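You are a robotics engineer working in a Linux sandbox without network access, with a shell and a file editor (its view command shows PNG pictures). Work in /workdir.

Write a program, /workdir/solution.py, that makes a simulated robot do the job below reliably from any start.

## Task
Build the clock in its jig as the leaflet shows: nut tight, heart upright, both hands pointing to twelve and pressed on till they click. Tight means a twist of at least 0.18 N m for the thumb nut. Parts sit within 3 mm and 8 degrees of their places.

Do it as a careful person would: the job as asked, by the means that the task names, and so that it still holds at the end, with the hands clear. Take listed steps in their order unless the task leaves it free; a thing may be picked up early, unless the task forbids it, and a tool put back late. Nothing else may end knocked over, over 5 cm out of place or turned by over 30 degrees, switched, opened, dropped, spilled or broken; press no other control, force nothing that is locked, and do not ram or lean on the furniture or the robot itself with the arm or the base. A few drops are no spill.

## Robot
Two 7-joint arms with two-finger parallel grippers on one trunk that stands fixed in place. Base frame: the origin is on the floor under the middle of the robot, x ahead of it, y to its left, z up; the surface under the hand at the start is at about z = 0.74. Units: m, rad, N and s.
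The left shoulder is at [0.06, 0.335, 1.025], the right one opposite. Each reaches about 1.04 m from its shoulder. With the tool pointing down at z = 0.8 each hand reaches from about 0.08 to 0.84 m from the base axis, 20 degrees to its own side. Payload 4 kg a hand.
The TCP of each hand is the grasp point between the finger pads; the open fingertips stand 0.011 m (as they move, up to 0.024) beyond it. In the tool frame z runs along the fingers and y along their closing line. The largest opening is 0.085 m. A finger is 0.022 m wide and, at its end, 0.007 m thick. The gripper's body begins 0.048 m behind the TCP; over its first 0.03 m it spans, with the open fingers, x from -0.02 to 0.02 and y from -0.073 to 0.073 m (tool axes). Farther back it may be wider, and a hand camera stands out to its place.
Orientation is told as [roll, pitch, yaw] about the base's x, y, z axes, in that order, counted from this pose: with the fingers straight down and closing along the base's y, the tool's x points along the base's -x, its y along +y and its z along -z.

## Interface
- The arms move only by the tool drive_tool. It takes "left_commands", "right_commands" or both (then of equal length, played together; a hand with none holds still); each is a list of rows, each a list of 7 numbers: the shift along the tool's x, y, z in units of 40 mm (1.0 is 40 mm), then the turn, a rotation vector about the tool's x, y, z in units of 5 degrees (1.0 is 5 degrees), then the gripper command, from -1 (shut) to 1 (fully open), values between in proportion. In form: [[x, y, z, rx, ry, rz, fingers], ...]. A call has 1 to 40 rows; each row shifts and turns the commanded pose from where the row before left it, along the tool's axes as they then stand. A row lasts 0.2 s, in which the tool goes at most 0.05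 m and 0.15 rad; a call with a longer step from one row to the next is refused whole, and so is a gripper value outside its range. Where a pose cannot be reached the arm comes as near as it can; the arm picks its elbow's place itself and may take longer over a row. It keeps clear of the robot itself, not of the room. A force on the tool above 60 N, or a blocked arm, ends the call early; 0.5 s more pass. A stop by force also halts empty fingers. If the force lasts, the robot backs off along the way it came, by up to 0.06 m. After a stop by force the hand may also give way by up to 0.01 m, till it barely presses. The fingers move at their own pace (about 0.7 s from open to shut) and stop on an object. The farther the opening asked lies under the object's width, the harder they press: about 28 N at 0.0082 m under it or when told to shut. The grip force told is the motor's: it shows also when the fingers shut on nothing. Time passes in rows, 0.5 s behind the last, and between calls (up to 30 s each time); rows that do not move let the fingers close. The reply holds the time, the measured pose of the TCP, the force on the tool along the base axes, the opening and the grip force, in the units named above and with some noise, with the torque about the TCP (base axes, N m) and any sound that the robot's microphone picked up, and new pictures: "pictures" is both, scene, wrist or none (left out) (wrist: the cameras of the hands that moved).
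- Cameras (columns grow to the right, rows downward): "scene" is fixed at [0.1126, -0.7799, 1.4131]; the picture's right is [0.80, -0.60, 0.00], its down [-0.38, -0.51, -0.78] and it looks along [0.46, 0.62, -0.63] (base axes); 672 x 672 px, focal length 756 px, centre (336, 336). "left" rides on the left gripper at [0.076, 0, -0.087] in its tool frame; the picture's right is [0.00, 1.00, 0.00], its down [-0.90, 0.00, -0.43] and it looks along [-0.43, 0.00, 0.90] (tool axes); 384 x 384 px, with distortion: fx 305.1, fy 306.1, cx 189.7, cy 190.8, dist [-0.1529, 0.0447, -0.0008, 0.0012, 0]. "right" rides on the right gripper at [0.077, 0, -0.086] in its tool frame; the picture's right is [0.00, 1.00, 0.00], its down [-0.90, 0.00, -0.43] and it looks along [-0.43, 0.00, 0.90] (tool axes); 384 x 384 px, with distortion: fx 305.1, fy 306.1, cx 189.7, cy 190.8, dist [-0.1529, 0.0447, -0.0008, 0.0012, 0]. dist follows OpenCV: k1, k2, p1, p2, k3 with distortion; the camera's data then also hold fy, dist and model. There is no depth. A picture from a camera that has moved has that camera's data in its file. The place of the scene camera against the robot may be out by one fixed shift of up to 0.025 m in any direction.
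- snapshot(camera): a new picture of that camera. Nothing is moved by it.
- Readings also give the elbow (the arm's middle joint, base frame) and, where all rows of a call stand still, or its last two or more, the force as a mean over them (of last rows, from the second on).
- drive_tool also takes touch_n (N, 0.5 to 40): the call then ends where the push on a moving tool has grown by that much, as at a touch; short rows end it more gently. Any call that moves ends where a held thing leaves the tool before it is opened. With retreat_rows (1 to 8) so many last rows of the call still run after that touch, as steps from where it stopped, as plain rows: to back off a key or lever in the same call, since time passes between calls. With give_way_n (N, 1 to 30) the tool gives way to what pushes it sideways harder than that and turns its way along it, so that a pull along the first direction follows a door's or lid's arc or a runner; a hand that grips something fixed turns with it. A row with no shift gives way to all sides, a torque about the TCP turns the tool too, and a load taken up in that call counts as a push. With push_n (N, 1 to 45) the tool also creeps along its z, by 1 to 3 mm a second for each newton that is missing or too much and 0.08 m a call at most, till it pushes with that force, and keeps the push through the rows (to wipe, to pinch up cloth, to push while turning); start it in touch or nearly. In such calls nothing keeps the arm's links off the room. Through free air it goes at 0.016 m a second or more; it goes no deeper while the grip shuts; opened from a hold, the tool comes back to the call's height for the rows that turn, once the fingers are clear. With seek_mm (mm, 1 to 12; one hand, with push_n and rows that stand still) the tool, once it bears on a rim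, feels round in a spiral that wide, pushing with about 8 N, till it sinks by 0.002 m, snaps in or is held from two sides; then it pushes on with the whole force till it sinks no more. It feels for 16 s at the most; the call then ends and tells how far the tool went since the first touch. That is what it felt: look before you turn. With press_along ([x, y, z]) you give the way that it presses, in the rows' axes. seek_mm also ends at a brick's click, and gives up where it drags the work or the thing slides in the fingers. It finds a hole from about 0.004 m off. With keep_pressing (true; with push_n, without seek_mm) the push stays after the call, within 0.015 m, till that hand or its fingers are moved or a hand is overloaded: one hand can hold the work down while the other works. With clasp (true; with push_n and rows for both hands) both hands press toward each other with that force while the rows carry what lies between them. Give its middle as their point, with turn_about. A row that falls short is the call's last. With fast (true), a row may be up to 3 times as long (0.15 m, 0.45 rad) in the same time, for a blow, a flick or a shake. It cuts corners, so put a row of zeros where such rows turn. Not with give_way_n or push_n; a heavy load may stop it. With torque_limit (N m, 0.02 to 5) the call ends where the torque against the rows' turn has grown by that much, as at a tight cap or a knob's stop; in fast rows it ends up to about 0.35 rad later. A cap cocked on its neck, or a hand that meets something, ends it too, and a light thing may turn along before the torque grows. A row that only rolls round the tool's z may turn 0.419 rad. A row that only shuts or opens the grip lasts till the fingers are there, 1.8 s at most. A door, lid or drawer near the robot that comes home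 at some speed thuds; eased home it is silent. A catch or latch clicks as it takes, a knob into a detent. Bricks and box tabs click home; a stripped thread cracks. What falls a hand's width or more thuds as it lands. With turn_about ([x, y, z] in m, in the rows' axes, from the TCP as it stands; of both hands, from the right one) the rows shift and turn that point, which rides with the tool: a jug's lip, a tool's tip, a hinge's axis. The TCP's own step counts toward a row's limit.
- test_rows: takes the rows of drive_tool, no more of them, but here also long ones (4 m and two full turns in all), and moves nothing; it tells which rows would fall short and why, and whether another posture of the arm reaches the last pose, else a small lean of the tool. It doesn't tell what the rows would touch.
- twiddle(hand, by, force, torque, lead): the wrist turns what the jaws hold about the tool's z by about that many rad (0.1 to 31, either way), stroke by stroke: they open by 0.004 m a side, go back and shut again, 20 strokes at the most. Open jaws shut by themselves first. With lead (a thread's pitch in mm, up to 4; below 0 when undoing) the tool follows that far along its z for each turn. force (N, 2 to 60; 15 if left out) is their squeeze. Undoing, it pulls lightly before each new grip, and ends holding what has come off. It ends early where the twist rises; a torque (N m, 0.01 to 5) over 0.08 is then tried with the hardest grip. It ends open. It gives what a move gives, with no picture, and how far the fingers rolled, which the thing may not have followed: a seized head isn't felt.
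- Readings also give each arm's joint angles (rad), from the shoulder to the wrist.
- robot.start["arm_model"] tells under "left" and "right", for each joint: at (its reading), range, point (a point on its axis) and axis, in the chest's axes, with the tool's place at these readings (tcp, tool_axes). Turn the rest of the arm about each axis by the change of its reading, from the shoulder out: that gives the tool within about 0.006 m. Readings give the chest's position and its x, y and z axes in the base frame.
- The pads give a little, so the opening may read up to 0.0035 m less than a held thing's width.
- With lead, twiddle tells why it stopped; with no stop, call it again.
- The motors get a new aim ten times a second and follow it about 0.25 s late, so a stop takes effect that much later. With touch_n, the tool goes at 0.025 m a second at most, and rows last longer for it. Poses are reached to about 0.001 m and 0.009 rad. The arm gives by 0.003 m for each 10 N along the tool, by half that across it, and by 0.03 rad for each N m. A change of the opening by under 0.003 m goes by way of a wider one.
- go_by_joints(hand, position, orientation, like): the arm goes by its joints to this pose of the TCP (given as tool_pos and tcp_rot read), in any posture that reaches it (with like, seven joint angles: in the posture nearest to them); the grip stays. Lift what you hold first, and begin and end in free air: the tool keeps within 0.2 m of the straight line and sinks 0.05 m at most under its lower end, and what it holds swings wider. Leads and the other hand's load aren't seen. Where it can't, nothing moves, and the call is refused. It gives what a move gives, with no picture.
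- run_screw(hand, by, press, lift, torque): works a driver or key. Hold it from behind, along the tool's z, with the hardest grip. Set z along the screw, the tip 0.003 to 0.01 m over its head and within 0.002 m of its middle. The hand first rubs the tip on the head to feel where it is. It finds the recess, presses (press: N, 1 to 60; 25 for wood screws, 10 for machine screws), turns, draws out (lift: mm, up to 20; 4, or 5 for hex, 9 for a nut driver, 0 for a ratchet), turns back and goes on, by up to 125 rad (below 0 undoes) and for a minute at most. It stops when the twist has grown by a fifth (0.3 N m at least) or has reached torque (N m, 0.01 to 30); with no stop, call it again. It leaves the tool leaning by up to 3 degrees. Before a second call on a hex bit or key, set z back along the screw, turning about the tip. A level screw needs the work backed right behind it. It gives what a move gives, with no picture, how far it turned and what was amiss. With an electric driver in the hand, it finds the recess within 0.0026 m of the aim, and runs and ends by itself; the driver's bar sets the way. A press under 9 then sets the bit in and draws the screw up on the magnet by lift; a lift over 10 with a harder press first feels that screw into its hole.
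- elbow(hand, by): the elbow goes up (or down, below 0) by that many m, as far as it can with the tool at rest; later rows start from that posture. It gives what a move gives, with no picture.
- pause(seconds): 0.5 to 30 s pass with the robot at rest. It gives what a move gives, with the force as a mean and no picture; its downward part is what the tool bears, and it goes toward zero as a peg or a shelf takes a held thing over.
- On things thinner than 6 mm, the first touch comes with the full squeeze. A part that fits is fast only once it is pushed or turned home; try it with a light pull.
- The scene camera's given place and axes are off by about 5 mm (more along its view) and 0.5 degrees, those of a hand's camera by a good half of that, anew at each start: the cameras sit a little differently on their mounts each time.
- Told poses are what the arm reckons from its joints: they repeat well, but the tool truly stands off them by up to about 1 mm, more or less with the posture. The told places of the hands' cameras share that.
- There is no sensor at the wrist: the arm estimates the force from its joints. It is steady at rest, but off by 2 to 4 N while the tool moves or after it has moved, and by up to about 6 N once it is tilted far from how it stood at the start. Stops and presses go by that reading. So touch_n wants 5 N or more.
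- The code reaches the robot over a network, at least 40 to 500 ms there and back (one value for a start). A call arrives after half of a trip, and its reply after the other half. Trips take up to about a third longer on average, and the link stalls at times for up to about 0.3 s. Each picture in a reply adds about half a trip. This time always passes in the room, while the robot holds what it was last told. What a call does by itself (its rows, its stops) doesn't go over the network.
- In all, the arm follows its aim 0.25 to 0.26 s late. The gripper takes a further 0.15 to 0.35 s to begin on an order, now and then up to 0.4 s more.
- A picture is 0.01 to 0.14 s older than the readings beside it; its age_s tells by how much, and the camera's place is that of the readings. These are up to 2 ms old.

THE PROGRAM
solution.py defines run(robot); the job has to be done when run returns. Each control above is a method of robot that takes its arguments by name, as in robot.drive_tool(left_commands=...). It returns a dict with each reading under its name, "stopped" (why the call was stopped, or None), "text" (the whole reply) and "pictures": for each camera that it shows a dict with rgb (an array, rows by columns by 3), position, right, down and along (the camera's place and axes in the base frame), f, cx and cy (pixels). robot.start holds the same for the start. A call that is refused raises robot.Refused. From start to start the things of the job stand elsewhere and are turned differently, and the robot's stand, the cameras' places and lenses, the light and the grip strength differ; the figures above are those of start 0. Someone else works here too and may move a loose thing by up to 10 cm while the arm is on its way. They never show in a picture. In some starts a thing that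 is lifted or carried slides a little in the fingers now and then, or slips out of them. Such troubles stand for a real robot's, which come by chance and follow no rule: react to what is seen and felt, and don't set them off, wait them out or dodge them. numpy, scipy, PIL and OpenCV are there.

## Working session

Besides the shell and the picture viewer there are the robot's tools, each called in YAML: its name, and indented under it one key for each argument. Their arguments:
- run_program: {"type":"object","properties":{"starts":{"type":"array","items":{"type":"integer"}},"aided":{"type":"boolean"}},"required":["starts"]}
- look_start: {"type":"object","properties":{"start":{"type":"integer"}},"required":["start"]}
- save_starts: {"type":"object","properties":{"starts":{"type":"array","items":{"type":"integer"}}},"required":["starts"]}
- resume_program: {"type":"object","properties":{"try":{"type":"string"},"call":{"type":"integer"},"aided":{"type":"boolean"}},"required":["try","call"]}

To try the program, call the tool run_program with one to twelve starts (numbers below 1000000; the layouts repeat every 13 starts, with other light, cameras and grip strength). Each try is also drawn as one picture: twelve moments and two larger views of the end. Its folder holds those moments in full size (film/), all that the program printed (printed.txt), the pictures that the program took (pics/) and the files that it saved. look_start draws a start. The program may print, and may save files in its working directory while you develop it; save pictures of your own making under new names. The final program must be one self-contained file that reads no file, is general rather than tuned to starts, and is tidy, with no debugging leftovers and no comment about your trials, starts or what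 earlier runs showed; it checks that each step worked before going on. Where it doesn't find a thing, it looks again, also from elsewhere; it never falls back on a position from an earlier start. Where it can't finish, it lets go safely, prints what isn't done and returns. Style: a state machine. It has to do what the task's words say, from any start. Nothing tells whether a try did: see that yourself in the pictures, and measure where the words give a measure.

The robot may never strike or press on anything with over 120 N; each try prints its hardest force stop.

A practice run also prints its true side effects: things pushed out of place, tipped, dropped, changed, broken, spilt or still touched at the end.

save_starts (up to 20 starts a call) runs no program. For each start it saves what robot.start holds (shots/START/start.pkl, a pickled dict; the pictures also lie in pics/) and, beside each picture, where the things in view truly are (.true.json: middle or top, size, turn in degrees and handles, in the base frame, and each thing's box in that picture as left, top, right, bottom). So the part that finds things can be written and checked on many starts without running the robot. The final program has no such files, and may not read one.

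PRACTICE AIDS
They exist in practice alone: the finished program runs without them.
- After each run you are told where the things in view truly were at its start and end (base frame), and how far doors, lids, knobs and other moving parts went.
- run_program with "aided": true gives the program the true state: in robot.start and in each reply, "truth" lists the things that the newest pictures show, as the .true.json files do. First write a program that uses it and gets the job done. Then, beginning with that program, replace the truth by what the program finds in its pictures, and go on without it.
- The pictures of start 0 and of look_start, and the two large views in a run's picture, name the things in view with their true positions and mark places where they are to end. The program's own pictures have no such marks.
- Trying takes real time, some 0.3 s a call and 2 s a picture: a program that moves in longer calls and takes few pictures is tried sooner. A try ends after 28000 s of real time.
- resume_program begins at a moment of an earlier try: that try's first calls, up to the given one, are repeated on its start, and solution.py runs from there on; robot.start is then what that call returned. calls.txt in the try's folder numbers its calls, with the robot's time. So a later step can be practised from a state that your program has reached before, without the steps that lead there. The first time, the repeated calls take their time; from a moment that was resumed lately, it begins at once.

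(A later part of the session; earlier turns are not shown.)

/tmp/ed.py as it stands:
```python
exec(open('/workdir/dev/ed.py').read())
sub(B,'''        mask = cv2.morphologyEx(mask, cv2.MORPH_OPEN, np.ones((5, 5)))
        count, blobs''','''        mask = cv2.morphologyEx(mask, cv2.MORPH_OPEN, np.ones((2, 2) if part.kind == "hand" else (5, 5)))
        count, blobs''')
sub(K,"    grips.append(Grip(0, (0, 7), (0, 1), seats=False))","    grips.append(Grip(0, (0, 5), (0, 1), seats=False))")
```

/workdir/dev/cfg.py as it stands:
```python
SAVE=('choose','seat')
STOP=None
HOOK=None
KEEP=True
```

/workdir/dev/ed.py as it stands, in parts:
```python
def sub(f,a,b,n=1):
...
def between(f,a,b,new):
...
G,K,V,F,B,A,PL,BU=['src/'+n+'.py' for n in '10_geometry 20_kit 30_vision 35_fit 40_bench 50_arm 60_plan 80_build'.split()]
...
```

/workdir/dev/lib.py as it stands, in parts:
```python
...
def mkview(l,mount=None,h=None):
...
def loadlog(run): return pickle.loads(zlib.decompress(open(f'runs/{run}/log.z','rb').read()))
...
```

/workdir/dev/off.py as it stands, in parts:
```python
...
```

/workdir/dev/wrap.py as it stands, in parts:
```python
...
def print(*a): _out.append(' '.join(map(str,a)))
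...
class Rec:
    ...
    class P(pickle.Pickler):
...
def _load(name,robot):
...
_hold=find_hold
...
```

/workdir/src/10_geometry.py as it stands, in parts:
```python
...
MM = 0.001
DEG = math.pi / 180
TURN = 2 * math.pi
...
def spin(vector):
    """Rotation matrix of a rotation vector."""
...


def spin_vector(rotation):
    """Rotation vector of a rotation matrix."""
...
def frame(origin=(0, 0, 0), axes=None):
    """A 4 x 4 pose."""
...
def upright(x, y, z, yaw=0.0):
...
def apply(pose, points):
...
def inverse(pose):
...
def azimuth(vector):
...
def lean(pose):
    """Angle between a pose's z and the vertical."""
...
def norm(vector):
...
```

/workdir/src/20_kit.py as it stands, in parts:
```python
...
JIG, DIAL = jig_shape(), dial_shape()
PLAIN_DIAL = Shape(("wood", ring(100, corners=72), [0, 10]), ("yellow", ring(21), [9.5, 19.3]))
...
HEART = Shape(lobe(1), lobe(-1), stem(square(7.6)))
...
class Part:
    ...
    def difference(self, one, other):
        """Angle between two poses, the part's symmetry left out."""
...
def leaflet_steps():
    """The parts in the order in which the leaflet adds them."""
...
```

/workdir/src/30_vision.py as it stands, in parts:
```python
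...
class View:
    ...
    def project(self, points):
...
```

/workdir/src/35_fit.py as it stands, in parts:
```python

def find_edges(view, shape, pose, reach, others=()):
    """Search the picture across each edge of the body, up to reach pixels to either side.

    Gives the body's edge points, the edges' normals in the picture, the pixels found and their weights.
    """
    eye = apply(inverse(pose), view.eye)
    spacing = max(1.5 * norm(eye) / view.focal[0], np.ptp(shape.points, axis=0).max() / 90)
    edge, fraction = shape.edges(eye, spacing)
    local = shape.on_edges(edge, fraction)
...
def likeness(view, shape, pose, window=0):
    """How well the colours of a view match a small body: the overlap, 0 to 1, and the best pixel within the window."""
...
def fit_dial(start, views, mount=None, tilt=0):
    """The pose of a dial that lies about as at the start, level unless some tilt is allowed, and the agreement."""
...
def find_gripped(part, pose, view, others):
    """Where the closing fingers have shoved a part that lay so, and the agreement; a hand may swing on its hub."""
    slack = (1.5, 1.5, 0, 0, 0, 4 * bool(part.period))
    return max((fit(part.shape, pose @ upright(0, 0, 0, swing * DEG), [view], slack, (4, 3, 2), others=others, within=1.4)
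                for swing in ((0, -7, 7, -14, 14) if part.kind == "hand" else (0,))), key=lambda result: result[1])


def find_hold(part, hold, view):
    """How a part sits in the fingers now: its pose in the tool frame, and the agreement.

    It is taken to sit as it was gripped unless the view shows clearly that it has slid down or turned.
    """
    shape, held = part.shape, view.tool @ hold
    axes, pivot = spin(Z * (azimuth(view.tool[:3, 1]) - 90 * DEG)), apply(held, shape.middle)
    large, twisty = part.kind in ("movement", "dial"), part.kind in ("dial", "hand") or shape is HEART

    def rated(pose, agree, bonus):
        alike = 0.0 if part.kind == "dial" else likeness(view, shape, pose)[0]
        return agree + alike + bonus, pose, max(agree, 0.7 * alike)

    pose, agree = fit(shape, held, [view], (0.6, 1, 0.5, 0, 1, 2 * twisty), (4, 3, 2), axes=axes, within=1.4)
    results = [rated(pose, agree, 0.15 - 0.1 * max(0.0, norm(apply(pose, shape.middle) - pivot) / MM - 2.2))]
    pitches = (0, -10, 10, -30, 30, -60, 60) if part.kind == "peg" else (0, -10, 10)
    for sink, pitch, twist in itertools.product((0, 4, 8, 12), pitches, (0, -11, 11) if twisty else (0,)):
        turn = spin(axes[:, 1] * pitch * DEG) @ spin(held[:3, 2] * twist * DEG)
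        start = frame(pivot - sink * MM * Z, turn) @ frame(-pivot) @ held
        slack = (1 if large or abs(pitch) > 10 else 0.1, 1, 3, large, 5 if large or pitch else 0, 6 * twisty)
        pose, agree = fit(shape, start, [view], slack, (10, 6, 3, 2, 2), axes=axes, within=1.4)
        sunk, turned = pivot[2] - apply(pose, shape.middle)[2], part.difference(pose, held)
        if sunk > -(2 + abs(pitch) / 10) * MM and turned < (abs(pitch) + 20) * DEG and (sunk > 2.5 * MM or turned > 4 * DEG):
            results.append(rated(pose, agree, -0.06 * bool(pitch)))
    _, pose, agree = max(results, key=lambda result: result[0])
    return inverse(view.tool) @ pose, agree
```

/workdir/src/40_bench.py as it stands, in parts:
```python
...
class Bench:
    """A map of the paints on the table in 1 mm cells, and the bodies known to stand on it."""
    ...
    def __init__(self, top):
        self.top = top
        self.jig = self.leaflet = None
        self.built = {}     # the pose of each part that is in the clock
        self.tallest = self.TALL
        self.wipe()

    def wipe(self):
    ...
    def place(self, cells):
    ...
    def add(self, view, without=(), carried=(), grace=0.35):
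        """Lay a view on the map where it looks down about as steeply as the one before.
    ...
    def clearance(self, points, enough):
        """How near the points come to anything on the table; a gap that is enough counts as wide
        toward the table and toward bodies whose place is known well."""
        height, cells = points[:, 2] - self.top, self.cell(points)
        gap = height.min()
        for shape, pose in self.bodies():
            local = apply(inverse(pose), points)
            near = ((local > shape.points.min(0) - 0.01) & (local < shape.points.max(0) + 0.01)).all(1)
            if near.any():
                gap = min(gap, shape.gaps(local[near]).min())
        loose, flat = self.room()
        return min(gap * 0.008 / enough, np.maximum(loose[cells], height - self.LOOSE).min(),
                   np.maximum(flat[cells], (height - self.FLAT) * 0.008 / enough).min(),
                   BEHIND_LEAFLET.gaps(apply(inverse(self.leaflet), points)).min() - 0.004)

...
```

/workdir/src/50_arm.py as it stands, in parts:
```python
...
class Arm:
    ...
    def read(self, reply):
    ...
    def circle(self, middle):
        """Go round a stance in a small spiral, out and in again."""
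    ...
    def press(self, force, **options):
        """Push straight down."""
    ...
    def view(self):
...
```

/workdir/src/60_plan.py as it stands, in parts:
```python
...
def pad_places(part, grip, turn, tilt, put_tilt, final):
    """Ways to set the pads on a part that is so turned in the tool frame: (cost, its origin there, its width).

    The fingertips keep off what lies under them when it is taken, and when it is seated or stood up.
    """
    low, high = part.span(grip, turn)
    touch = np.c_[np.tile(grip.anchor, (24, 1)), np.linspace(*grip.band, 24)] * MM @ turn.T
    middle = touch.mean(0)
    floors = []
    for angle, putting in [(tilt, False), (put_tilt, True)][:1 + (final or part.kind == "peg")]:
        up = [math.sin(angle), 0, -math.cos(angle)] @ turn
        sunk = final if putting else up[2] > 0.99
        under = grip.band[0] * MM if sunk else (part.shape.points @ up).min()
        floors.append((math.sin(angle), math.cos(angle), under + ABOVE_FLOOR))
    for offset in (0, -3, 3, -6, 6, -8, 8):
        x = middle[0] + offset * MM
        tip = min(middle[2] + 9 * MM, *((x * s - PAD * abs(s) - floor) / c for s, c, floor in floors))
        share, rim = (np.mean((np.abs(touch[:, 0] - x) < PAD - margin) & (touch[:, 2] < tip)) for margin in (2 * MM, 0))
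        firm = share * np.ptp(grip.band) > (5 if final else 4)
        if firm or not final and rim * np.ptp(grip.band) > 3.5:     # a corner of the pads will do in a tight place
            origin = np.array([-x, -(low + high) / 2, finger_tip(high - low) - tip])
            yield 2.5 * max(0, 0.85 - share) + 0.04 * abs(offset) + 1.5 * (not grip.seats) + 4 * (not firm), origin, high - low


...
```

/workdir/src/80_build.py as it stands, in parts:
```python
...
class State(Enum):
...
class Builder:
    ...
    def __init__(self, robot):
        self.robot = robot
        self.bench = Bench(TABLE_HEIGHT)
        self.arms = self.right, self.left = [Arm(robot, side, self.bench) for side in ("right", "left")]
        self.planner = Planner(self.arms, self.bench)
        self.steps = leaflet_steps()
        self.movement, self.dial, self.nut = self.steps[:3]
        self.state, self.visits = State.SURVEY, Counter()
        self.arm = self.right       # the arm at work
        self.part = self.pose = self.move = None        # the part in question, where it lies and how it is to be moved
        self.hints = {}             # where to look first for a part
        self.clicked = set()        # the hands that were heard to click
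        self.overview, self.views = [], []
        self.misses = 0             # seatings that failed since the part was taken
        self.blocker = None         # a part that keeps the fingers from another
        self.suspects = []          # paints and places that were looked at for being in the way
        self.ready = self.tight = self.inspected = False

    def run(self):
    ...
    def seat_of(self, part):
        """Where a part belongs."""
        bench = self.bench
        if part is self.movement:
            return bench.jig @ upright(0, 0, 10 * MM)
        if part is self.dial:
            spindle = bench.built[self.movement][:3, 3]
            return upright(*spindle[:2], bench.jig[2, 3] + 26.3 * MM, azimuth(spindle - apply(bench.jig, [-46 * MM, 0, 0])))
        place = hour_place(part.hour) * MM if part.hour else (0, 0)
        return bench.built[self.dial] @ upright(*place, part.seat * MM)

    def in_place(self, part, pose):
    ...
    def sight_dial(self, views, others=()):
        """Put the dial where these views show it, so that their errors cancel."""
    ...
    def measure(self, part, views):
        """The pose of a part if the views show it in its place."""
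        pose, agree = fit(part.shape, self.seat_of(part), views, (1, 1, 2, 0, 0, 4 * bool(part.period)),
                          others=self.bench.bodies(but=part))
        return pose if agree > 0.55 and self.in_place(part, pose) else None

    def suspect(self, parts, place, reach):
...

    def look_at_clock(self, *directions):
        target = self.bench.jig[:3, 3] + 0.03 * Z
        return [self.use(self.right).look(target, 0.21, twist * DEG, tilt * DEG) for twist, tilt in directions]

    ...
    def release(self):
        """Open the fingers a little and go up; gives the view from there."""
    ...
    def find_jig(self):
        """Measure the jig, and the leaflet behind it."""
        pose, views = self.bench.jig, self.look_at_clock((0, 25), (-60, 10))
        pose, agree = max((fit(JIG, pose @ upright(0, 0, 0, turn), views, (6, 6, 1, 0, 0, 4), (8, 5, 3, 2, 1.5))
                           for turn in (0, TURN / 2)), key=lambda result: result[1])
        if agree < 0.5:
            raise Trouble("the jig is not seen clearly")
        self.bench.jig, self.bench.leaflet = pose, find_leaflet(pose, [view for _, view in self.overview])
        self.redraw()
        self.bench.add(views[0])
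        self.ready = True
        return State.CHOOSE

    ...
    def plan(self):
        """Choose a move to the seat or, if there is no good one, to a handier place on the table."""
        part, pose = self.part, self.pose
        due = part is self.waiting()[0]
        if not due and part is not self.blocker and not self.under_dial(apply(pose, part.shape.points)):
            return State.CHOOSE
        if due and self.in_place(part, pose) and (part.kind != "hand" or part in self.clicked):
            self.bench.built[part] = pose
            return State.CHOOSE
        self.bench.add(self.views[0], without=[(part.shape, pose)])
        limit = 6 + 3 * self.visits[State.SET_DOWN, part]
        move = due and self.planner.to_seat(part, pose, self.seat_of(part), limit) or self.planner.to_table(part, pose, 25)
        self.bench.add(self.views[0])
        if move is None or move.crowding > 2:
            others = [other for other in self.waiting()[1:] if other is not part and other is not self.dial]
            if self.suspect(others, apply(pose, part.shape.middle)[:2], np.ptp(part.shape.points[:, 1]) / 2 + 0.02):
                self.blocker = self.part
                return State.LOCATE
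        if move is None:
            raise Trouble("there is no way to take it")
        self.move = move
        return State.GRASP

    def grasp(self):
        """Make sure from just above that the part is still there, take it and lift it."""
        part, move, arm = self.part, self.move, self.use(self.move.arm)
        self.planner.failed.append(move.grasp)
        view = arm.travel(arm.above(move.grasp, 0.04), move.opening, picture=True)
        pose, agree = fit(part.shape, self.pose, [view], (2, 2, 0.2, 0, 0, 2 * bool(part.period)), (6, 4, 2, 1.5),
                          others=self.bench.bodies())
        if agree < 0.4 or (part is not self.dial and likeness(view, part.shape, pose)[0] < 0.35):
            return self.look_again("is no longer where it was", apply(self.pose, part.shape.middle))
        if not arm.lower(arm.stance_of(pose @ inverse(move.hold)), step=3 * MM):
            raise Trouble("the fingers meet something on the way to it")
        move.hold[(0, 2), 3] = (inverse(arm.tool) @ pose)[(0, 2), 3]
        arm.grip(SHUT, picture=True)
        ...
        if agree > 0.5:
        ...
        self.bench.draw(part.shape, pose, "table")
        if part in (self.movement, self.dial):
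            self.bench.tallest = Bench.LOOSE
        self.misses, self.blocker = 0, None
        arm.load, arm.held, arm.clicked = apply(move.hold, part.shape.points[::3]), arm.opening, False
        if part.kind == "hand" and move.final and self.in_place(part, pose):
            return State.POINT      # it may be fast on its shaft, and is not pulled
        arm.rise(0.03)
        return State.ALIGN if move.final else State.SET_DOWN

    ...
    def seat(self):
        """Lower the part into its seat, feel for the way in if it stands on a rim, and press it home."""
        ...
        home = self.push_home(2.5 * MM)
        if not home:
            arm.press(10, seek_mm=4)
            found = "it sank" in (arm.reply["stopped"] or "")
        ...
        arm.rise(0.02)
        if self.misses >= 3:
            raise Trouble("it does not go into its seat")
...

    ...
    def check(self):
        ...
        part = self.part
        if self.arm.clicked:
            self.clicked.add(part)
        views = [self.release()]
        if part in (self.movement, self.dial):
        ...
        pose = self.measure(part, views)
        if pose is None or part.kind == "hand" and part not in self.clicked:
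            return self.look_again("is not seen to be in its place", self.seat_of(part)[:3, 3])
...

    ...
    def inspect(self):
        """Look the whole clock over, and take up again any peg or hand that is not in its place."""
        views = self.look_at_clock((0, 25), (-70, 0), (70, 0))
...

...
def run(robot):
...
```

```bash
cd /workdir && cp src/*.py bak/ && python3 - <<'E'
exec(open('/workdir/dev/ed.py').read())
sub(PL,"(0, -3, 3, -6, 6, -8, 8)","(0, -3, 3, -6, 6, -8, 8, -10, 10)")
sub(B,"""        self.tallest = self.TALL
""","""        self.tallest = self.TALL
        self.berth = 4 * MM     # the extra room that the hands give the leaflet
""")
sub(B,"points)).min() - 0.004)","points)).min() - self.berth)")
sub(BU,"""        limit = 6 + 3 * self.visits[State.SET_DOWN, part]
""","""        self.bench.berth = max(4 - 2 * self.visits[State.RECOVER, part], -2) * MM
        limit = 6 + 3 * self.visits[State.SET_DOWN, part]
""")
sub(BU,"""        return pose if agree > 0.55 and self.in_place(part, pose) else None
""","""        coloured = part is self.dial or np.mean([likeness(view, part.shape, pose)[0] for view in views]) > 0.14
        return pose if coloured and agree > (0.4 if part.kind == "hand" else 0.55) and self.in_place(part, pose) else None
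""")
sub(BU,"""    def look_at_clock(self""","""    def reopen(self, part):
        \"\"\"Count a part as not fitted any more; it is looked for first in its place.\"\"\"
        self.hints[part] = self.bench.built.pop(part)[:2, 3]

    def look_at_clock(self""")
sub(BU,"""        if part is self.movement:
            self.bench.tallest = Bench.TALL
        self.release()
        return State.LOCATE
""","""        if part in (self.movement, self.dial):
            self.bench.tallest = Bench.TALL
        self.release()
        if part is self.dial and self.misses:       # it may have drawn the movement up with it
            self.reopen(self.movement)
            return State.CHOOSE
        return State.LOCATE
""")
sub(BU,"""        if not home:
            arm.press(10, seek_mm=4)""","""        on_pin = part is self.dial and arm.tool[2, 3] - self.move.put[2] < 12 * MM
        if not home and not on_pin:
            arm.press(10, seek_mm=4)""")
sub(BU,"if self.misses >= 3:","if self.misses >= (2 if part is self.dial else 3):")
between(BU,'''        """Look the whole clock over''','''        self.bench.add(views[0])
        self.inspected''','''        """Look the whole clock over, and take up again any peg that is not in its place."""
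        views = self.look_at_clock((0, 25), (-70, 0), (70, 0))
        self.sight_dial(views)
        poses = {part: self.measure(part, views) for part in self.steps[3:]}
        self.bench.built.update({part: pose for part, pose in poses.items() if pose is not None})
        astray = [part for part, pose in poses.items() if pose is None and part.kind == "peg"]
        for part in astray:
            print(f"the {part.name} is not seen to be in its place")
            self.reopen(part)
''')
sub(F,"""    shape, held = part.shape, view.tool @ hold
""","""    shape, held = PLAIN_DIAL if part.kind == "dial" else part.shape, view.tool @ hold
""")
sub(F,"""part.kind in ("dial", "hand") or shape is HEART""","""part.kind == "hand" or shape is HEART""")
sub(F,"""    _, pose, agree = max(results, key=lambda result: result[0])
    return inverse(view.tool) @ pose, agree""","""    _, pose, agree = max(results, key=lambda result: result[0])
    if part.kind == "dial":     # its holes tell how it has turned
        pose, agree = max((fit(DIAL, pose @ upright(0, 0, 0, twist * DEG), [view], (0.6, 0.6, 0.5, 0, 1, 2), (7, 4, 2), axes=axes,
                               within=1.4) for twist in range(-24, 25, 3)), key=lambda result: result[1])
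    return inverse(view.tool) @ pose, agree""")
E
cat dev/ed.py; sed -n '/def inspect/,/def recover/p' src/80_build.py
cat > dev/dialhold.py <<'E'
exec(open('dev/off.py').read())
fit=_fit
import multiprocessing as mp
dial=leaflet_steps()[1]
def one(run):
    out=[]
    for l in loadlog(run):
        if l.get('hold') and l['hold'][0]=='dial':
            v=mkview(l); v.pose=l['hold'][2]; v.eye=v.pose[:3,3]; hold=l['hold'][1]
            t=time.process_time(); h,ag=_hold(dial,hold,v)
            out.append(f"{run[-2:]} #{l['n']} d{np.round((apply(h,DIAL.middle)-apply(hold,DIAL.middle))*1e3,1)} w{np.round(spin_vector(h[:3,:3]@hold[:3,:3].T)/DEG,1)} lean {lean(v.tool@h)/DEG:.1f} ag {ag:.2f} {time.process_time()-t:.1f}s")
    return '\n'.join(out)
runs=[os.path.basename(r) for r in sorted(glob.glob('runs/021_*'))+glob.glob('runs/017_start43')+glob.glob('runs/017_start37')]
with mp.Pool(2) as P:
    for o in P.imap(one,runs): print(o)
E
python3 dev/dialhold.py
```

```text
def sub(f,a,b,n=1):
    f='/workdir/'+f if not f.startswith('/') else f
    s=open(f).read(); assert s.count(a)>=1,(f,a); open(f,'w').write(s.replace(a,b) if n==0 else s.replace(a,b,n))
def between(f,a,b,new):
    f='/workdir/'+f if not f.startswith('/') else f
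    s=open(f).read(); i=s.index(a); j=s.index(b,i) if b else len(s); open(f,'w').write(s[:i]+new+s[j:])
G,K,V,F,B,A,PL,BU=['src/'+n+'.py' for n in '10_geometry 20_kit 30_vision 35_fit 40_bench 50_arm 60_plan 80_build'.split()]
W='dev/wrap.py'
    def inspect(self):
        """Look the whole clock over, and take up again any peg that is not in its place."""
        views = self.look_at_clock((0, 25), (-70, 0), (70, 0))
        self.sight_dial(views)
        poses = {part: self.measure(part, views) for part in self.steps[3:]}
        self.bench.built.update({part: pose for part, pose in poses.items() if pose is not None})
        astray = [part for part, pose in poses.items() if pose is None and part.kind == "peg"]
        for part in astray:
            print(f"the {part.name} is not seen to be in its place")
            self.reopen(part)
        self.bench.add(views[0])
        self.inspected = not astray
        return State.CHOOSE

    def recover(self):
45 #61 d[-0.1  0.  -0.3] w[ 0.  -0.2 -5.9] lean 0.3 ag 0.98 1.0s
45 #70 d[-1.2  0.1  0.5] w[ 0.1 -6.5 -6.4] lean 6.0 ag 0.99 1.1s
45 #78 d[ 0.2  0.1 -0.1] w[-0.6  0.8  5.5] lean 0.6 ag 1.00 1.1s
45 #87 d[ 0.6 -0.2  0.5] w[-0.6  1.2  5.6] lean 1.0 ag 0.99 0.9s
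45 #97 d[-0.2 -0.1 -0.2] w[-0.  -0.3 -0.1] lean 0.8 ag 0.96 0.8s
45 #105 d[ 0.9 -0.1  0.2] w[-0.   4.6 -1. ] lean 4.5 ag 0.95 0.4s
45 #113 d[-0.2  0.1  0.1] w[-0.   0.6 -0. ] lean 0.3 ag 0.97 0.3s
45 #122 d[ 0.3 -0.1 -0.1] w[-0.  -0.1 -0.2] lean 0.5 ag 0.95 0.3s
45 #132 d[ 0.1  0.2 -0.5] w[-0.  -0.2 -0. ] lean 0.5 ag 0.96 0.9s
45 #140 d[ 0.4 -0.1 -0.2] w[-0.   3.5  0.7] lean 3.2 ag 0.95 0.5s
45 #148 d[-0.1  0.1  0.4] w[0.  0.4 0.1] lean 0.3 ag 0.97 0.3s
45 #157 d[-0.1 -0.2 -0.4] w[ 0.  -0.2  0. ] lean 0.5 ag 0.95 0.3s
45 #167 d[-0.1  0.   0.4] w[ 0. -0.  0.] lean 0.2 ag 1.00 0.8s
45 #175 d[-0.2 -0.1 -0.1] w[-0. -0. -0.] lean 0.2 ag 1.00 0.7s
45 #183 d[ 0.5  0.2 -0.2] w[-0.   0.1  0.1] lean 0.2 ag 1.00 0.7s
45 #192 d[-0.4 -0.2  0.1] w[ 0.  -0.1  0. ] lean 0.4 ag 0.97 1.0s
45 #202 d[0.1 0.1 0.4] w[-0.   0.2 -0.1] lean 0.3 ag 0.99 0.7s
45 #210 d[-0.9  0.1 -0.8] w[-0.9 -4.6 -1.2] lean 4.9 ag 1.00 1.0s
45 #219 d[ 1.  -0.4  0.3] w[  0.1   4.4 -12.8] lean 4.6 ag 0.99 0.7s
45 #228 d[ 0.1 -0.3 -0.1] w[ 0.  -1.1 -0.3] lean 1.0 ag 0.98 0.8s
45 #238 d[-0.3 -0.   0.5] w[-0.  -0.1 -0.2] lean 0.2 ag 0.99 0.8s
45 #246 d[ 0.   0.  -1.4] w[ 0.   0.  -5.2] lean 0.2 ag 0.99 0.6s
45 #257 d[-0.3 -0.   0.8] w[  0.2  -1.2 -15.2] lean 1.3 ag 1.00 0.9s
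45 #266 d[-0.6 -0.2  0.1] w[  0.7  -2.6 -15.1] lean 2.7 ag 1.00 1.1s
45 #276 d[ 0.  -0.  -0.3] w[0.  0.1 0.1] lean 0.3 ag 0.99 0.8s
45 #284 d[-0.8 -0.  -0.4] w[-0.6 -3.9  0.1] lean 3.7 ag 1.00 1.0s
45 #292 d[ 0.1 -0.1 -0.1] w[ 0.  -0.1 -0. ] lean 0.8 ag 0.98 1.0s
45 #303 d[-0.2  0.2  0.4] w[ 0.  -1.8 -0.2] lean 1.7 ag 1.00 1.0s
45 #313 d[0.1 0.2 0.1] w[ 0.  -0.1 -0.2] lean 0.2 ag 0.98 0.7s
46 #58 d[ 1.9  0.2 -0.3] w[0.  0.2 0.3] lean 0.2 ag 0.98 1.0s
47 #45 d[2.  0.9 3.9] w[-0.1  0.1 -4. ] lean 0.2 ag 1.00 1.2s
48 #75 d[ 0.5 -0.8 -0.9] w[ 0.  -0.8  0. ] lean 1.1 ag 0.97 0.7s
49 #59 d[-0.  -0.1  0.2] w[-0.   0.2 -0.1] lean 0.2 ag 0.99 0.6s
50 #46 d[-0.1 -1.4  0.5] w[-0.  -0.1 -0. ] lean 0.1 ag 0.98 0.9s
51 #44 d[ 0.5 -1.  -0.2] w[ 0.   0.2 -0. ] lean 0.4 ag 0.97 0.7s
52 #62 d[-0.1  0.3 -0.4] w[-0.  -0.7 -0.2] lean 0.7 ag 0.95 0.8s
53 #45 d[ 0.  -0.8  0.1] w[-0.  -0.3 -0. ] lean 0.4 ag 1.00 0.7s
54 #73 d[-1.1 -0.2  0.4] w[ 0.  -0.2  0. ] lean 0.3 ag 0.94 0.8s
56 #71 d[-0.6  0.1  0.3] w[-0.  -0.2  0. ] lean 0.1 ag 1.00 1.0s
57 #58 d[-1.1  1.5  0.4] w[-0.  -0.2 -0. ] lean 0.3 ag 0.97 0.8s
43 #56 d[ 0.8 -0.5 -0.2] w[ 0.   0.2 -0. ] lean 0.3 ag 0.98 1.1s
43 #64 d[-0.  -0.1 -2.2] w[ 0.  -2.2  0.9] lean 2.9 ag 0.98 1.1s
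43 #72 d[0.  0.  0.2] w[-0.  -0.5  1.1] lean 0.8 ag 0.96 1.1s
43 #81 d[-0.9  0.2 -0.1] w[-0.  -0.1  0.1] lean 0.2 ag 0.92 1.0s
43 #91 d[ 0.9 -0.5 -0.3] w[-0.  -0.2 -0.2] lean 0.1 ag 0.98 1.0s
43 #101 d[ 0.4 -0.1 -0.5] w[  0.5  -6.8 -10.7] lean 7.0 ag 0.98 1.0s
43 #109 d[-0.5  0.3 -0.5] w[ 0.  -0.1 -0.2] lean 0.6 ag 0.99 0.8s
43 #118 d[-0.2  0.   0. ] w[ 0.  -0.4 -0. ] lean 0.5 ag 0.96 0.6s
43 #128 d[ 0.4 -0.1  0.1] w[-0. -0. -0.] lean 0.4 ag 0.95 0.6s
43 #137 d[-0.6  0.4 -1.2] w[-0.6 -4.7 15.2] lean 4.8 ag 0.99 0.6s
43 #145 d[-0.3  0.1  0.8] w[-0.5 -0.6  5.5] lean 1.1 ag 0.99 0.6s
43 #154 d[-0.5 -0.2  0.4] w[-0.6 -0.2  5.5] lean 0.7 ag 0.96 0.6s
43 #164 d[ 0.8 -0.2  0. ] w[ 0.  -0.   0.1] lean 0.3 ag 0.94 0.6s
43 #172 d[ 2.   0.3 -0.8] w[ 0.2  1.3 14.6] lean 0.6 ag 0.98 0.6s
43 #180 d[ 0.5 -0.   0.5] w[0.1 0.3 5.5] lean 0.4 ag 0.99 0.6s
43 #189 d[-0.6 -0.1  1. ] w[0.1 0.3 5.4] lean 0.7 ag 0.95 0.6s
43 #199 d[ 0.5 -0.2  0.2] w[ 0.  -0.1  0.1] lean 0.4 ag 0.97 0.6s
43 #207 d[-0.8 -0.3 -0.3] w[ 0.  -5.   0.6] lean 4.5 ag 0.94 0.6s
43 #215 d[-0.2  0.4  0.1] w[-0.  -0.4  0.5] lean 0.3 ag 0.96 0.6s
43 #224 d[-0.   0.  -0.6] w[ 0.  -0.2  0.2] lean 0.7 ag 0.94 0.6s
43 #234 d[-0.3  0.1  0.1] w[ 0.  -0.5 -0. ] lean 0.5 ag 0.98 0.6s
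43 #242 d[-1.2 -0.2 -0.7] w[ 0.  -7.7 -1.5] lean 7.5 ag 0.98 0.6s
43 #250 d[ 0.2 -0.3  0.1] w[ 0.  -1.  -0.2] lean 0.7 ag 0.97 0.6s
43 #259 d[-0.2  0.3  0.4] w[ 0.1 -1.6 -0.6] lean 2.0 ag 0.95 0.6s
43 #269 d[-0.1  0.1  0.3] w[0.  0.  0.1] lean 0.3 ag 0.99 0.6s
43 #278 d[-0.7 -0.2 -0.3] w[ 0.9 -5.9  0.2] lean 6.2 ag 1.00 0.6s
43 #286 d[ 0.2 -0.1 -0.4] w[-0.  -0.8  0. ] lean 1.0 ag 0.93 0.6s
43 #295 d[ 0.2  0.2 -0.3] w[-0.  -0.1  0.1] lean 0.3 ag 0.97 0.6s
43 #305 d[-0.3  0.6  0.1] w[ 0.  -0.1  0. ] lean 0.1 ag 0.97 0.6s
37 #50 d[-1.   1.7  8.5] w[-0.3  5.6 -0. ] lean 5.5 ag 0.50 0.4s
```

```bash
cd /workdir && awk '/grasp dial/,/locate thumb/' runs/017_start37/debug.txt | cut -c1-170 | head -20; python3 - <<'E'
exec(open('dev/off.py').read())
fit=_fit
dial=leaflet_steps()[1]
l=[l for l in loadlog('017_start37') if l['n']==50][0]
v=mkview(l); v.pose=l['hold'][2]; v.eye=v.pose[:3,3]; hold=l['hold'][1]
h,ag=_hold(dial,hold,v)
ims=[]
for hh in (hold,h):
    im=cv2.resize(v.rgb.astype(np.uint8),None,fx=2,fy=2)
    loc,n,px,w=find_edges(v,DIAL,v.tool@hh,2)
    for u in v.project(apply(v.tool@hh,loc)): cv2.circle(im,tuple(int(q) for q in (u*2).round()),1,(0,255,255),-1)
    ims.append(im)
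cv2.imwrite('v/a.png',np.hstack(ims)[...,::-1])
E
```

```text
#45 t164.0 grasp dial (189)
   #46 fit DIAL (514.9,-550.1,739.6 yaw157.4 lean0.0) ag 1.00 d[-0.3 -0.2  0.1] w[ 0.  0. -0.]
   #48 fit DIAL (516.7,-550.6,739.6 yaw157.2 lean0.4) ag 0.99 d[ 0.6 -0.1  0. ] w[ 0.  -0.  -0.2]
   opening 40.3 tool-put 
#49 t175.4 align dial (203)
   #50 hold d[-1.9  1.4 -0.8] w[ 0.  -0.5  0.1] lean 1 ag 0.79 1.1s 
#51 t185.5 seat dial (218)
   #53 t197.0 drive_tool {'touch_n': 6} [ 613.7 -279.3  799.7] F [-0.8, -1.1, 0.5] op 0.0403 stopped in row 9 (right): TOUCH
   #54 t198.4 drive_tool {'push_n': 8} [ 614.  -279.2  799.4] F [-2.2, -1.1, 6.2] op 0.0403 
   opening 40.3 tool-put [ 0.4  0.3 -0.2]
#54 t198.4 check dial (235)
   #58 fit DIAL (614.7,-281.7,765.7 yaw-1.4 lean0.0) ag 0.99 d[ 0.1 -0.6 -1.1] w[ 0.   0.  -0.1]
#58 t209.5 locate thumb nut (248)
```

View /workdir/v/a.png

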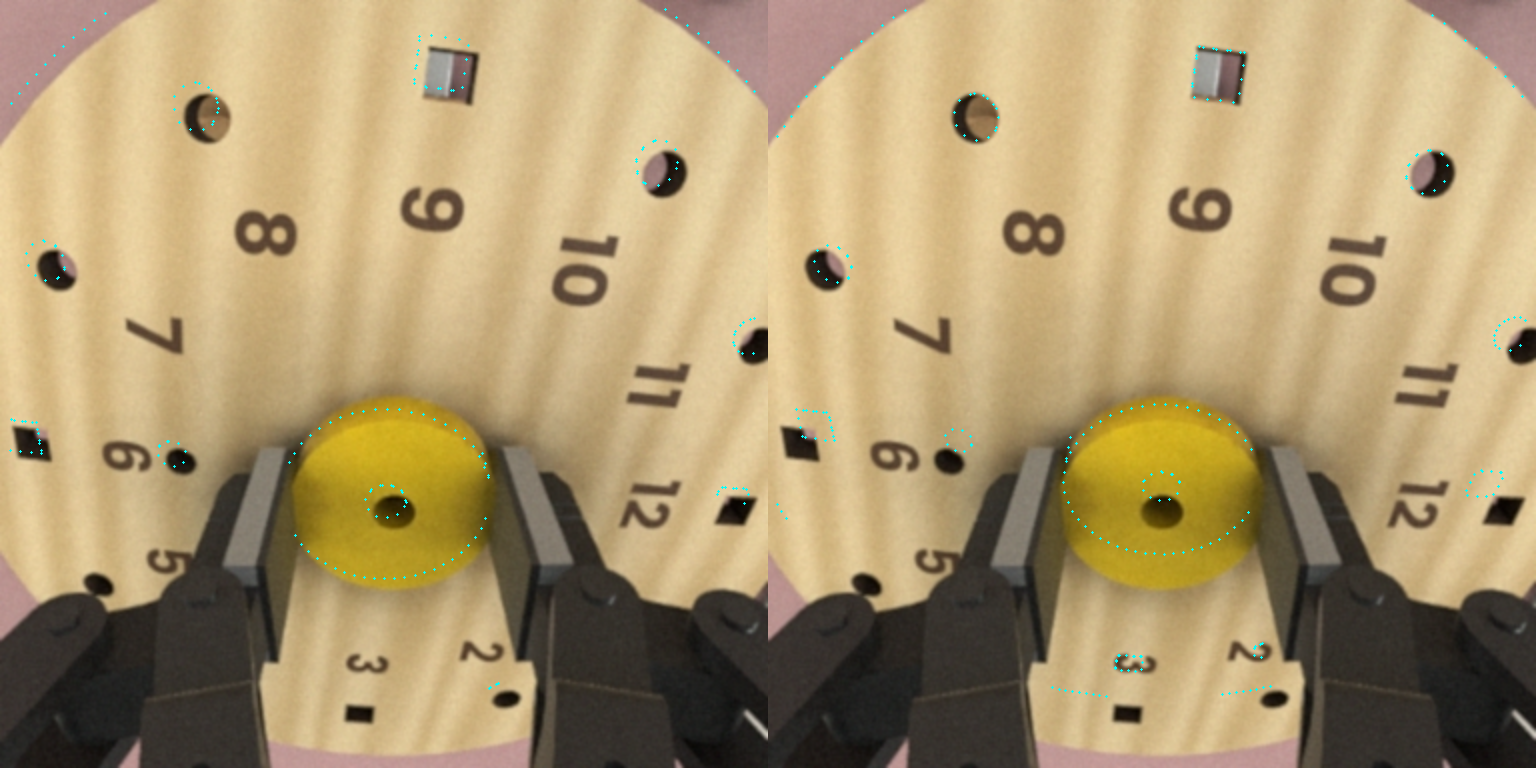

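```bash
cd /workdir && python3 - <<'E'
exec(open('/workdir/dev/ed.py').read())
between(F,"def find_hold(",None,'''def find_hold(part, hold, view):
    """How a part sits in the fingers now: its pose in the tool frame, and the agreement.

    It is taken to sit as it was gripped unless the view shows clearly that it has slid down or turned.
    """
    shape, held = part.shape, view.tool @ hold
    axes, pivot = spin(Z * (azimuth(view.tool[:3, 1]) - 90 * DEG)), apply(held, shape.middle)
    large, twisty = part.kind == "movement", part.kind == "hand" or shape is HEART

    def slid(sink, pitch, twist=0):
        turn = spin(axes[:, 1] * pitch * DEG) @ spin(held[:3, 2] * twist * DEG)
        return frame(pivot - sink * MM * Z, turn) @ frame(-pivot) @ held

    def fitted(body, start, slack, reaches):
        return fit(body, start, [view], slack, reaches, axes=axes, within=1.4)

    def rated(pose, agree, bonus):
        alike = likeness(view, shape, pose)[0]
        return (pose, max(agree, 0.7 * alike)), agree + alike + bonus

    if shape is DIAL:       # its rim and hub tell where it is, and its holes how it has turned
        pose, _ = best(fitted(PLAIN_DIAL, slid(sink, pitch), (2, 2, 3, 1, 5, 0), (14, 10, 6, 3, 2))
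                       for sink in (0, 4, 8, 12) for pitch in (0, -10, 10))
        pose, agree = best(fitted(DIAL, pose @ upright(0, 0, 0, twist * DEG), (0.6, 0.6, 0.5, 0, 1, 2), (7, 4, 2))
                           for twist in range(-24, 25, 3))
        return inverse(view.tool) @ pose, agree
    pose, agree = fitted(shape, held, (0.6, 1, 0.5, 0, 1, 2 * twisty), (4, 3, 2))
    results = [rated(pose, agree, 0.15 - 0.1 * max(0.0, norm(apply(pose, shape.middle) - pivot) / MM - 2.2))]
    pitches = (0, -10, 10, -30, 30, -60, 60) if part.kind == "peg" else (0, -10, 10)
    for sink, pitch, twist in itertools.product((0, 4, 8, 12), pitches, (0, -11, 11) if twisty else (0,)):
        slack = (1 if large or abs(pitch) > 10 else 0.1, 1, 3, large, 5 if large or pitch else 0, 6 * twisty)
        pose, agree = fitted(shape, slid(sink, pitch, twist), slack, (10, 6, 3, 2, 2))
        sunk, turned = pivot[2] - apply(pose, shape.middle)[2], part.difference(pose, held)
        if sunk > -(2 + abs(pitch) / 10) * MM and turned < (abs(pitch) + 20) * DEG and (sunk > 2.5 * MM or turned > 4 * DEG):
            results.append(rated(pose, agree, -0.06 * bool(pitch)))
    (pose, agree), _ = best(results)
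    return inverse(view.tool) @ pose, agree
''')
sub(F,'''def find_edges(''','''def best(results):
    """The one with the highest score among pairs of something and its score."""
    return max(results, key=lambda result: result[1])


def find_edges(''')
E
grep -n "best" src/*.py | cut -c1-150
```

```text
src/35_fit.py:2:def best(results):
src/35_fit.py:32:    best = np.arange(len(edge)), (peaks * np.exp(-0.5 * (offsets / reach) ** 2)).argmax(1)
src/35_fit.py:33:    bend = np.minimum(before[best] - 2 * here[best] + after[best], -1e-6)
src/35_fit.py:34:    offset = offsets[best[1]] + 0.5 * np.clip(0.5 * (before[best] - after[best]) / bend, -1, 1)
src/35_fit.py:35:    return local, normal, pixels + normal * offset[:, None], np.clip((peaks[best] - 6) / 30, 0, 1)
src/35_fit.py:84:    """How well the colours of a view match a small body: the overlap, 0 to 1, and the best pixel within the window."""
src/35_fit.py:108:    _, best, _, place = cv2.minMaxLoc(hit / (total + 1e-6))
src/35_fit.py:109:    return best, centre + place - window
src/35_fit.py:188:    hubs, best = [views[0].largest(*WARM), views[0].project(spot + 19 * MM * Z)], (None, 0.0)
src/35_fit.py:192:        best = max(best, fit_dial(start, views, tilt=8 if height else 0), key=lambda result: result[1])
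src/35_fit.py:193:        if best[1] > 0.8:
src/35_fit.py:195:    return best
src/35_fit.py:254:        pose, _ = best(fitted(PLAIN_DIAL, slid(sink, pitch), (2, 2, 3, 1, 5, 0), (14, 10, 6, 3, 2))
src/35_fit.py:256:        pose, agree = best(fitted(DIAL, pose @ upright(0, 0, 0, twist * DEG), (0.6, 0.6, 0.5, 0, 1, 2), (7, 4, 2))
src/35_fit.py:268:    (pose, agree), _ = best(results)
src/40_bench.py:78:        """Where the map best shows a large wooden body standing free: (score, pose)."""
src/40_bench.py:83:        best = (-1.0, None)
src/40_bench.py:95:            if peak > best[0]:
src/40_bench.py:96:                best = peak, upright(*self.place((np.array([i, j]) + 0.5) * step), self.top, yaw)
src/40_bench.py:97:        return best
src/60_plan.py:144:    def best_put(self, move, puts, limit):
src/60_plan.py:146:        best = None
src/60_plan.py:152:                best, limit = (cost, put), cost - 0.05
src/60_plan.py:153:        return best
src/60_plan.py:156:        best = None
src/60_plan.py:166:            if option := self.best_put(move, puts(move), limit - move.cost):
src/60_plan.py:168:                best, limit = move, move.cost - 0.1
src/60_plan.py:169:        return best
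src/60_plan.py:172:        """The best way to bring a part straight to its seat, if there is one."""
src/60_plan.py:179:        """The best way to set a part down in the open, nearer to upright or handier than it lies now."""
src/60_plan.py:184:        """The best stance in which to set down a part that is in the hand, if there is one."""
src/60_plan.py:187:        option = self.best_put(move, self.table_puts(part, move, spots), 50)
```

```bash
cd /workdir && python3 - <<'E'
exec(open('/workdir/dev/ed.py').read())
sub(F,"def best(results):","def likeliest(results):")
sub(F,'''        pose, _ = best(fitted(PLAIN_DIAL, slid(sink, pitch), (2, 2, 3, 1, 5, 0), (14, 10, 6, 3, 2))
                       for sink''','''        pose, _ = likeliest(fitted(PLAIN_DIAL, slid(sink, pitch), (2, 2, 3, 1, 5, 0), (14, 10, 6, 3, 2))
                            for sink''')
sub(F,'''        pose, agree = best(fitted(DIAL, pose @ upright(0, 0, 0, twist * DEG), (0.6, 0.6, 0.5, 0, 1, 2), (7, 4, 2))
                           for twist''','''        pose, agree = likeliest(fitted(DIAL, pose @ upright(0, 0, 0, twist * DEG), (0.6, 0.6, 0.5, 0, 1, 2), (7, 4, 2))
                                for twist''')
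sub(F,"_ = best(results)","_ = likeliest(results)")
sub(F,"best = max(best, fit_dial(start, views, tilt=8 if height else 0), key=lambda result: result[1])","best = likeliest([best, fit_dial(start, views, tilt=8 if height else 0)])")
sub(F,'''    return max((fit(part.shape, pose @ upright(0, 0, 0, swing * DEG), [view], slack, (4, 3, 2), others=others, within=1.4)
                for swing in ((0, -7, 7, -14, 14) if part.kind == "hand" else (0,))), key=lambda result: result[1])''','''    return likeliest(fit(part.shape, pose @ upright(0, 0, 0, swing * DEG), [view], slack, (4, 3, 2), others=others, within=1.4)
                     for swing in ((0, -7, 7, -14, 14) if part.kind == "hand" else (0,)))''')
sub(BU,'''        pose, agree = max((fit(JIG, pose @ upright(0, 0, 0, turn), views, (6, 6, 1, 0, 0, 4), (8, 5, 3, 2, 1.5))
                           for turn in (0, TURN / 2)), key=lambda result: result[1])''','''        pose, agree = likeliest(fit(JIG, pose @ upright(0, 0, 0, turn), views, (6, 6, 1, 0, 0, 4), (8, 5, 3, 2, 1.5))
                                for turn in (0, TURN / 2))''')
E
python3 dev/dialhold.py | awk '{print $1,$2,$(NF-1)}' | sort -k3 | head -4
cat > /tmp/m.py <<'E'
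exec(open('dev/off.py').read())
fit=_fit
for run in [os.path.basename(r) for r in sorted(glob.glob('runs/021_*'))+sorted(glob.glob('runs/017_*'))]:
    b=_load(sorted(glob.glob(f'runs/{run}/state_*.z'))[-1],None)
    vs=[mkview(l,b.right.mount) for l in loadlog(run) if l['tag']=='check movement'][-2:]
    p=b.movement; seat=b.seat_of(p); o=[(JIG,b.bench.jig)]
    r=[fit(p.shape,seat@frame((0,0,dz),spin(np.array(w)*DEG)),vs,(1,1,2,3,3,4),others=o) for dz,w in ((0,(0,0,0)),(0.003,(6,0,0)),(0.003,(0,6,0)))]
    f=[fit(p.shape,seat@frame((0,0,dz),spin(np.array(w)*DEG)),vs,(1,1,2,0,0,4),others=o)[1] for dz,w in ((0,(0,0,0)),(0.003,(6,0,0)),(0.003,(0,6,0)))]
    print(run[-2:],' | '.join(f"dz {(q[2,3]-seat[2,3])*1e3:.1f} lean {lean(q)/DEG:.1f} ag {a:.2f}" for q,a in r),np.round(f,2),'like %.2f'%np.mean([likeness(v,p.shape,r[0][0])[0] for v in vs]))
E
python3 /tmp/m.py
```

```text
43 #64 0.47
43 #128 0.48
43 #164 0.48
43 #172 0.48
45 dz 0.4 lean 0.3 ag 0.73 | dz -0.1 lean 2.7 ag 0.63 | dz 0.4 lean 2.4 ag 0.64 [0.75 0.54 0.57] like 0.88
46 dz 0.0 lean 0.1 ag 0.75 | dz -0.1 lean 2.6 ag 0.69 | dz -0.0 lean 1.4 ag 0.77 [0.75 0.6  0.69] like 0.89
47 dz 1.6 lean 0.3 ag 0.83 | dz 1.4 lean 2.7 ag 0.74 | dz 1.5 lean 1.3 ag 0.79 [0.83 0.67 0.53] like 0.87
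48 dz 0.9 lean 0.1 ag 0.83 | dz 1.0 lean 4.5 ag 0.75 | dz 0.9 lean 1.6 ag 0.84 [0.83 0.7  0.6 ] like 0.86
49 dz 1.1 lean 0.2 ag 0.77 | dz 1.0 lean 4.6 ag 0.66 | dz 1.0 lean 1.4 ag 0.69 [0.76 0.57 0.63] like 0.89
50 dz 0.9 lean 0.4 ag 0.75 | dz 0.9 lean 4.6 ag 0.61 | dz 1.2 lean 3.7 ag 0.60 [0.76 0.63 0.54] like 0.88
51 dz 0.6 lean 0.1 ag 0.77 | dz 0.4 lean 2.8 ag 0.73 | dz 0.5 lean 1.5 ag 0.71 [0.77 0.6  0.66] like 0.86
52 dz 1.3 lean 0.4 ag 0.79 | dz 1.8 lean 6.0 ag 0.63 | dz 1.2 lean 2.2 ag 0.73 [0.78 0.68 0.61] like 0.87
53 dz 0.8 lean 0.3 ag 0.73 | dz 0.8 lean 4.4 ag 0.61 | dz 0.8 lean 0.5 ag 0.71 [0.73 0.58 0.58] like 0.89
54 dz 0.8 lean 0.1 ag 0.86 | dz 0.7 lean 2.6 ag 0.82 | dz 0.7 lean 0.9 ag 0.85 [0.87 0.72 0.61] like 0.86
56 dz 0.3 lean 0.1 ag 0.75 | dz -0.0 lean 4.3 ag 0.66 | dz 0.3 lean 0.9 ag 0.71 [0.75 0.59 0.57] like 0.89
57 dz 1.2 lean 0.2 ag 0.82 | dz 1.1 lean 3.3 ag 0.74 | dz 1.0 lean 2.4 ag 0.70 [0.82 0.62 0.64] like 0.89
33 dz 1.1 lean 0.2 ag 0.75 | dz 1.2 lean 3.9 ag 0.68 | dz 1.2 lean 2.8 ag 0.75 [0.74 0.64 0.65] like 0.87
34 dz 1.1 lean 0.2 ag 0.76 | dz 0.9 lean 2.3 ag 0.72 | dz 1.0 lean 1.1 ag 0.76 [0.77 0.53 0.64] like 0.86
35 dz 1.4 lean 0.3 ag 0.77 | dz 2.0 lean 4.8 ag 0.70 | dz 1.2 lean 2.4 ag 0.70 [0.79 0.7  0.61] like 0.86
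36 dz 0.8 lean 0.1 ag 0.71 | dz 0.5 lean 4.0 ag 0.67 | dz 0.9 lean 0.3 ag 0.70 [0.72 0.58 0.65] like 0.87
37 dz -0.2 lean 0.2 ag 0.80 | dz -0.3 lean 2.6 ag 0.72 | dz 0.1 lean 3.9 ag 0.62 [0.81 0.62 0.57] like 0.90
38 dz 1.2 lean 0.1 ag 0.79 | dz 1.1 lean 4.2 ag 0.72 | dz 1.1 lean 1.4 ag 0.70 [0.8  0.66 0.61] like 0.87
39 dz 1.0 lean 0.1 ag 0.79 | dz 0.9 lean 4.5 ag 0.74 | dz 0.9 lean 1.7 ag 0.71 [0.79 0.69 0.58] like 0.85
40 dz 0.7 lean 0.2 ag 0.76 | dz 0.4 lean 3.4 ag 0.70 | dz 0.6 lean 0.6 ag 0.71 [0.77 0.65 0.59] like 0.88
41 dz 0.9 lean 0.2 ag 0.83 | dz 0.8 lean 2.1 ag 0.79 | dz 0.8 lean 0.7 ag 0.80 [0.84 0.67 0.62] like 0.88
42 dz 0.8 lean 0.3 ag 0.80 | dz 1.1 lean 4.1 ag 0.68 | dz 0.8 lean 1.6 ag 0.70 [0.79 0.62 0.58] like 0.88
43 dz 0.6 lean 0.2 ag 0.73 | dz 0.6 lean 2.8 ag 0.64 | dz 0.5 lean 1.7 ag 0.67 [0.74 0.59 0.54] like 0.80
44 dz 0.1 lean 0.2 ag 0.80 | dz 0.0 lean 3.3 ag 0.68 | dz 0.1 lean 0.9 ag 0.74 [0.78 0.59 0.61] like 0.87
```

```bash
cd /workdir && python3 - <<'E'
exec(open('/workdir/dev/ed.py').read())
between(F,"    if shape is DIAL:       # its rim","    pose, agree = fitted(shape, held,",'''    if shape is DIAL:       # its rim and hub tell where it is, and its holes how it has turned
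        pose, agree = held, 0.0
        for pitch, sink in itertools.product((0, -10, 10), (0, 4, 8, 12)):
            disc, _ = fitted(PLAIN_DIAL, slid(sink, pitch), (2, 2, 3, 1, 5, 0), (10, 6, 3, 2))
            pose, agree = likeliest([(pose, agree), *(fitted(DIAL, disc @ upright(0, 0, 0, twist * DEG), (1, 1, 1, 0, 2, 2), (7, 4, 2))
                                                      for twist in range(-21, 22, 3))])
            if agree > 0.9:
                break
        return inverse(view.tool) @ pose, agree
''')
sub(BU,"""        self.clicked = set()        # the hands that were heard to click
""","""        self.unpressed = set(self.steps[-2:])       # parts that have yet to be pressed home, even if they look so
""")
sub(BU,"""(part.kind != "hand" or part in self.clicked):""","part not in self.unpressed:")
sub(BU,"""            self.reopen(self.movement)
""","""            self.reopen(self.movement)
            self.unpressed.add(self.movement)
""")
sub(BU,"""        if self.arm.clicked:
            self.clicked.add(part)
""","""        if self.arm.clicked or part.kind != "hand":
            self.unpressed.discard(part)
""")
sub(BU,"""pose is None or part.kind == "hand" and part not in self.clicked:""","pose is None or part in self.unpressed:")
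E
grep -n "self.clicked" src/80_build.py; python3 dev/dialhold.py > /tmp/dh.txt; awk '{print $1,$2,$(NF-1),$NF}' /tmp/dh.txt | sort -k3 | head -5; awk '{print $NF}' /tmp/dh.txt | sort | tail -3; grep "^37\|^47\|45 #61\|45 #70\|45 #257" /tmp/dh.txt
```

```text
43 #189 0.48 5.4s
54 #73 0.55 5.2s
43 #224 0.93 3.5s
43 #81 0.93 5.2s
52 #62 0.94 6.6s
6.6s
7.0s
7.7s
45 #61 d[-0.1  0.  -0.2] w[ 0.1 -0.1 -5.9] lean 0.1 ag 0.98 7.7s
45 #70 d[-1.2  0.3  0.5] w[ 0.8 -6.4 -6.4] lean 6.0 ag 0.95 0.7s
45 #257 d[-0.3 -0.1  1. ] w[ -0.3  -1.2 -15.3] lean 1.2 ag 1.00 0.5s
47 #45 d[2.  0.9 3.9] w[-0.1  0.2 -4. ] lean 0.2 ag 1.00 1.1s
37 #50 d[-2.   1.7 -0.7] w[-0.1 -0.8  0. ] lean 1.1 ag 0.98 4.5s
```

```bash
cd /workdir && python3 - <<'E'
exec(open('/workdir/dev/ed.py').read())
between(F,"    if shape is DIAL:       # its rim","    pose, agree = fitted(shape, held,",'''    if shape is DIAL:       # its many holes leave no doubt
        pose, agree = held, 0.0
        for pitch, sink, twist in itertools.product((0, -7, 7), (0, 4, 8, 12), (0, -4, 4, -8, 8, -12, 12, -16, 16)):
            if agree < 0.92:
                pose, agree = likeliest([(pose, agree), fitted(slid(sink, pitch, twist), (2, 2, 3, 1, 5, 3), (12, 8, 5, 3, 2))])
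        return inverse(view.tool) @ pose, agree
''')
sub(F,"""    def fitted(body, start, slack, reaches):
        return fit(body,""","""    def fitted(start, slack, reaches):
        return fit(shape,""")
sub(F,"fitted(shape, ","fitted(",0)
E
python3 dev/dialhold.py > /tmp/dh.txt; awk '{print $1,$2,$(NF-1),$NF}' /tmp/dh.txt | sort -k3 | head -5; awk '{print $NF}' /tmp/dh.txt | sort | tail -3; grep "^37\|^47\|^54\|45 #61\|45 #70\|45 #257\|43 #189" /tmp/dh.txt
```

```text
43 #81 0.92 0.1s
43 #224 0.93 0.0s
54 #73 0.93 0.0s
43 #259 0.94 0.0s
52 #62 0.94 0.0s
0.4s
0.4s
0.4s
45 #61 d[-0.1  0.  -0.2] w[ 0.  -0.  -5.9] lean 0.1 ag 0.99 0.2s
45 #70 d[-1.2  0.1  0.6] w[ 0.1 -6.4 -6.4] lean 5.9 ag 0.99 0.2s
45 #257 d[-0.3 -0.1  1. ] w[ -0.1  -1.1 -15.2] lean 1.2 ag 1.00 0.4s
47 #45 d[2.  0.9 4. ] w[-0.1  0.2 -4. ] lean 0.3 ag 1.00 0.1s
54 #73 d[-1.1 -0.2  0.5] w[ 0.1 -0.2  0.1] lean 0.4 ag 0.93 0.0s
43 #189 d[-0.6 -0.1  1. ] w[0.2 0.3 5.4] lean 0.6 ag 0.94 0.1s
37 #50 d[-2.   1.6 -0.7] w[-0.5 -0.7 -0. ] lean 1.3 ag 0.98 0.1s
```

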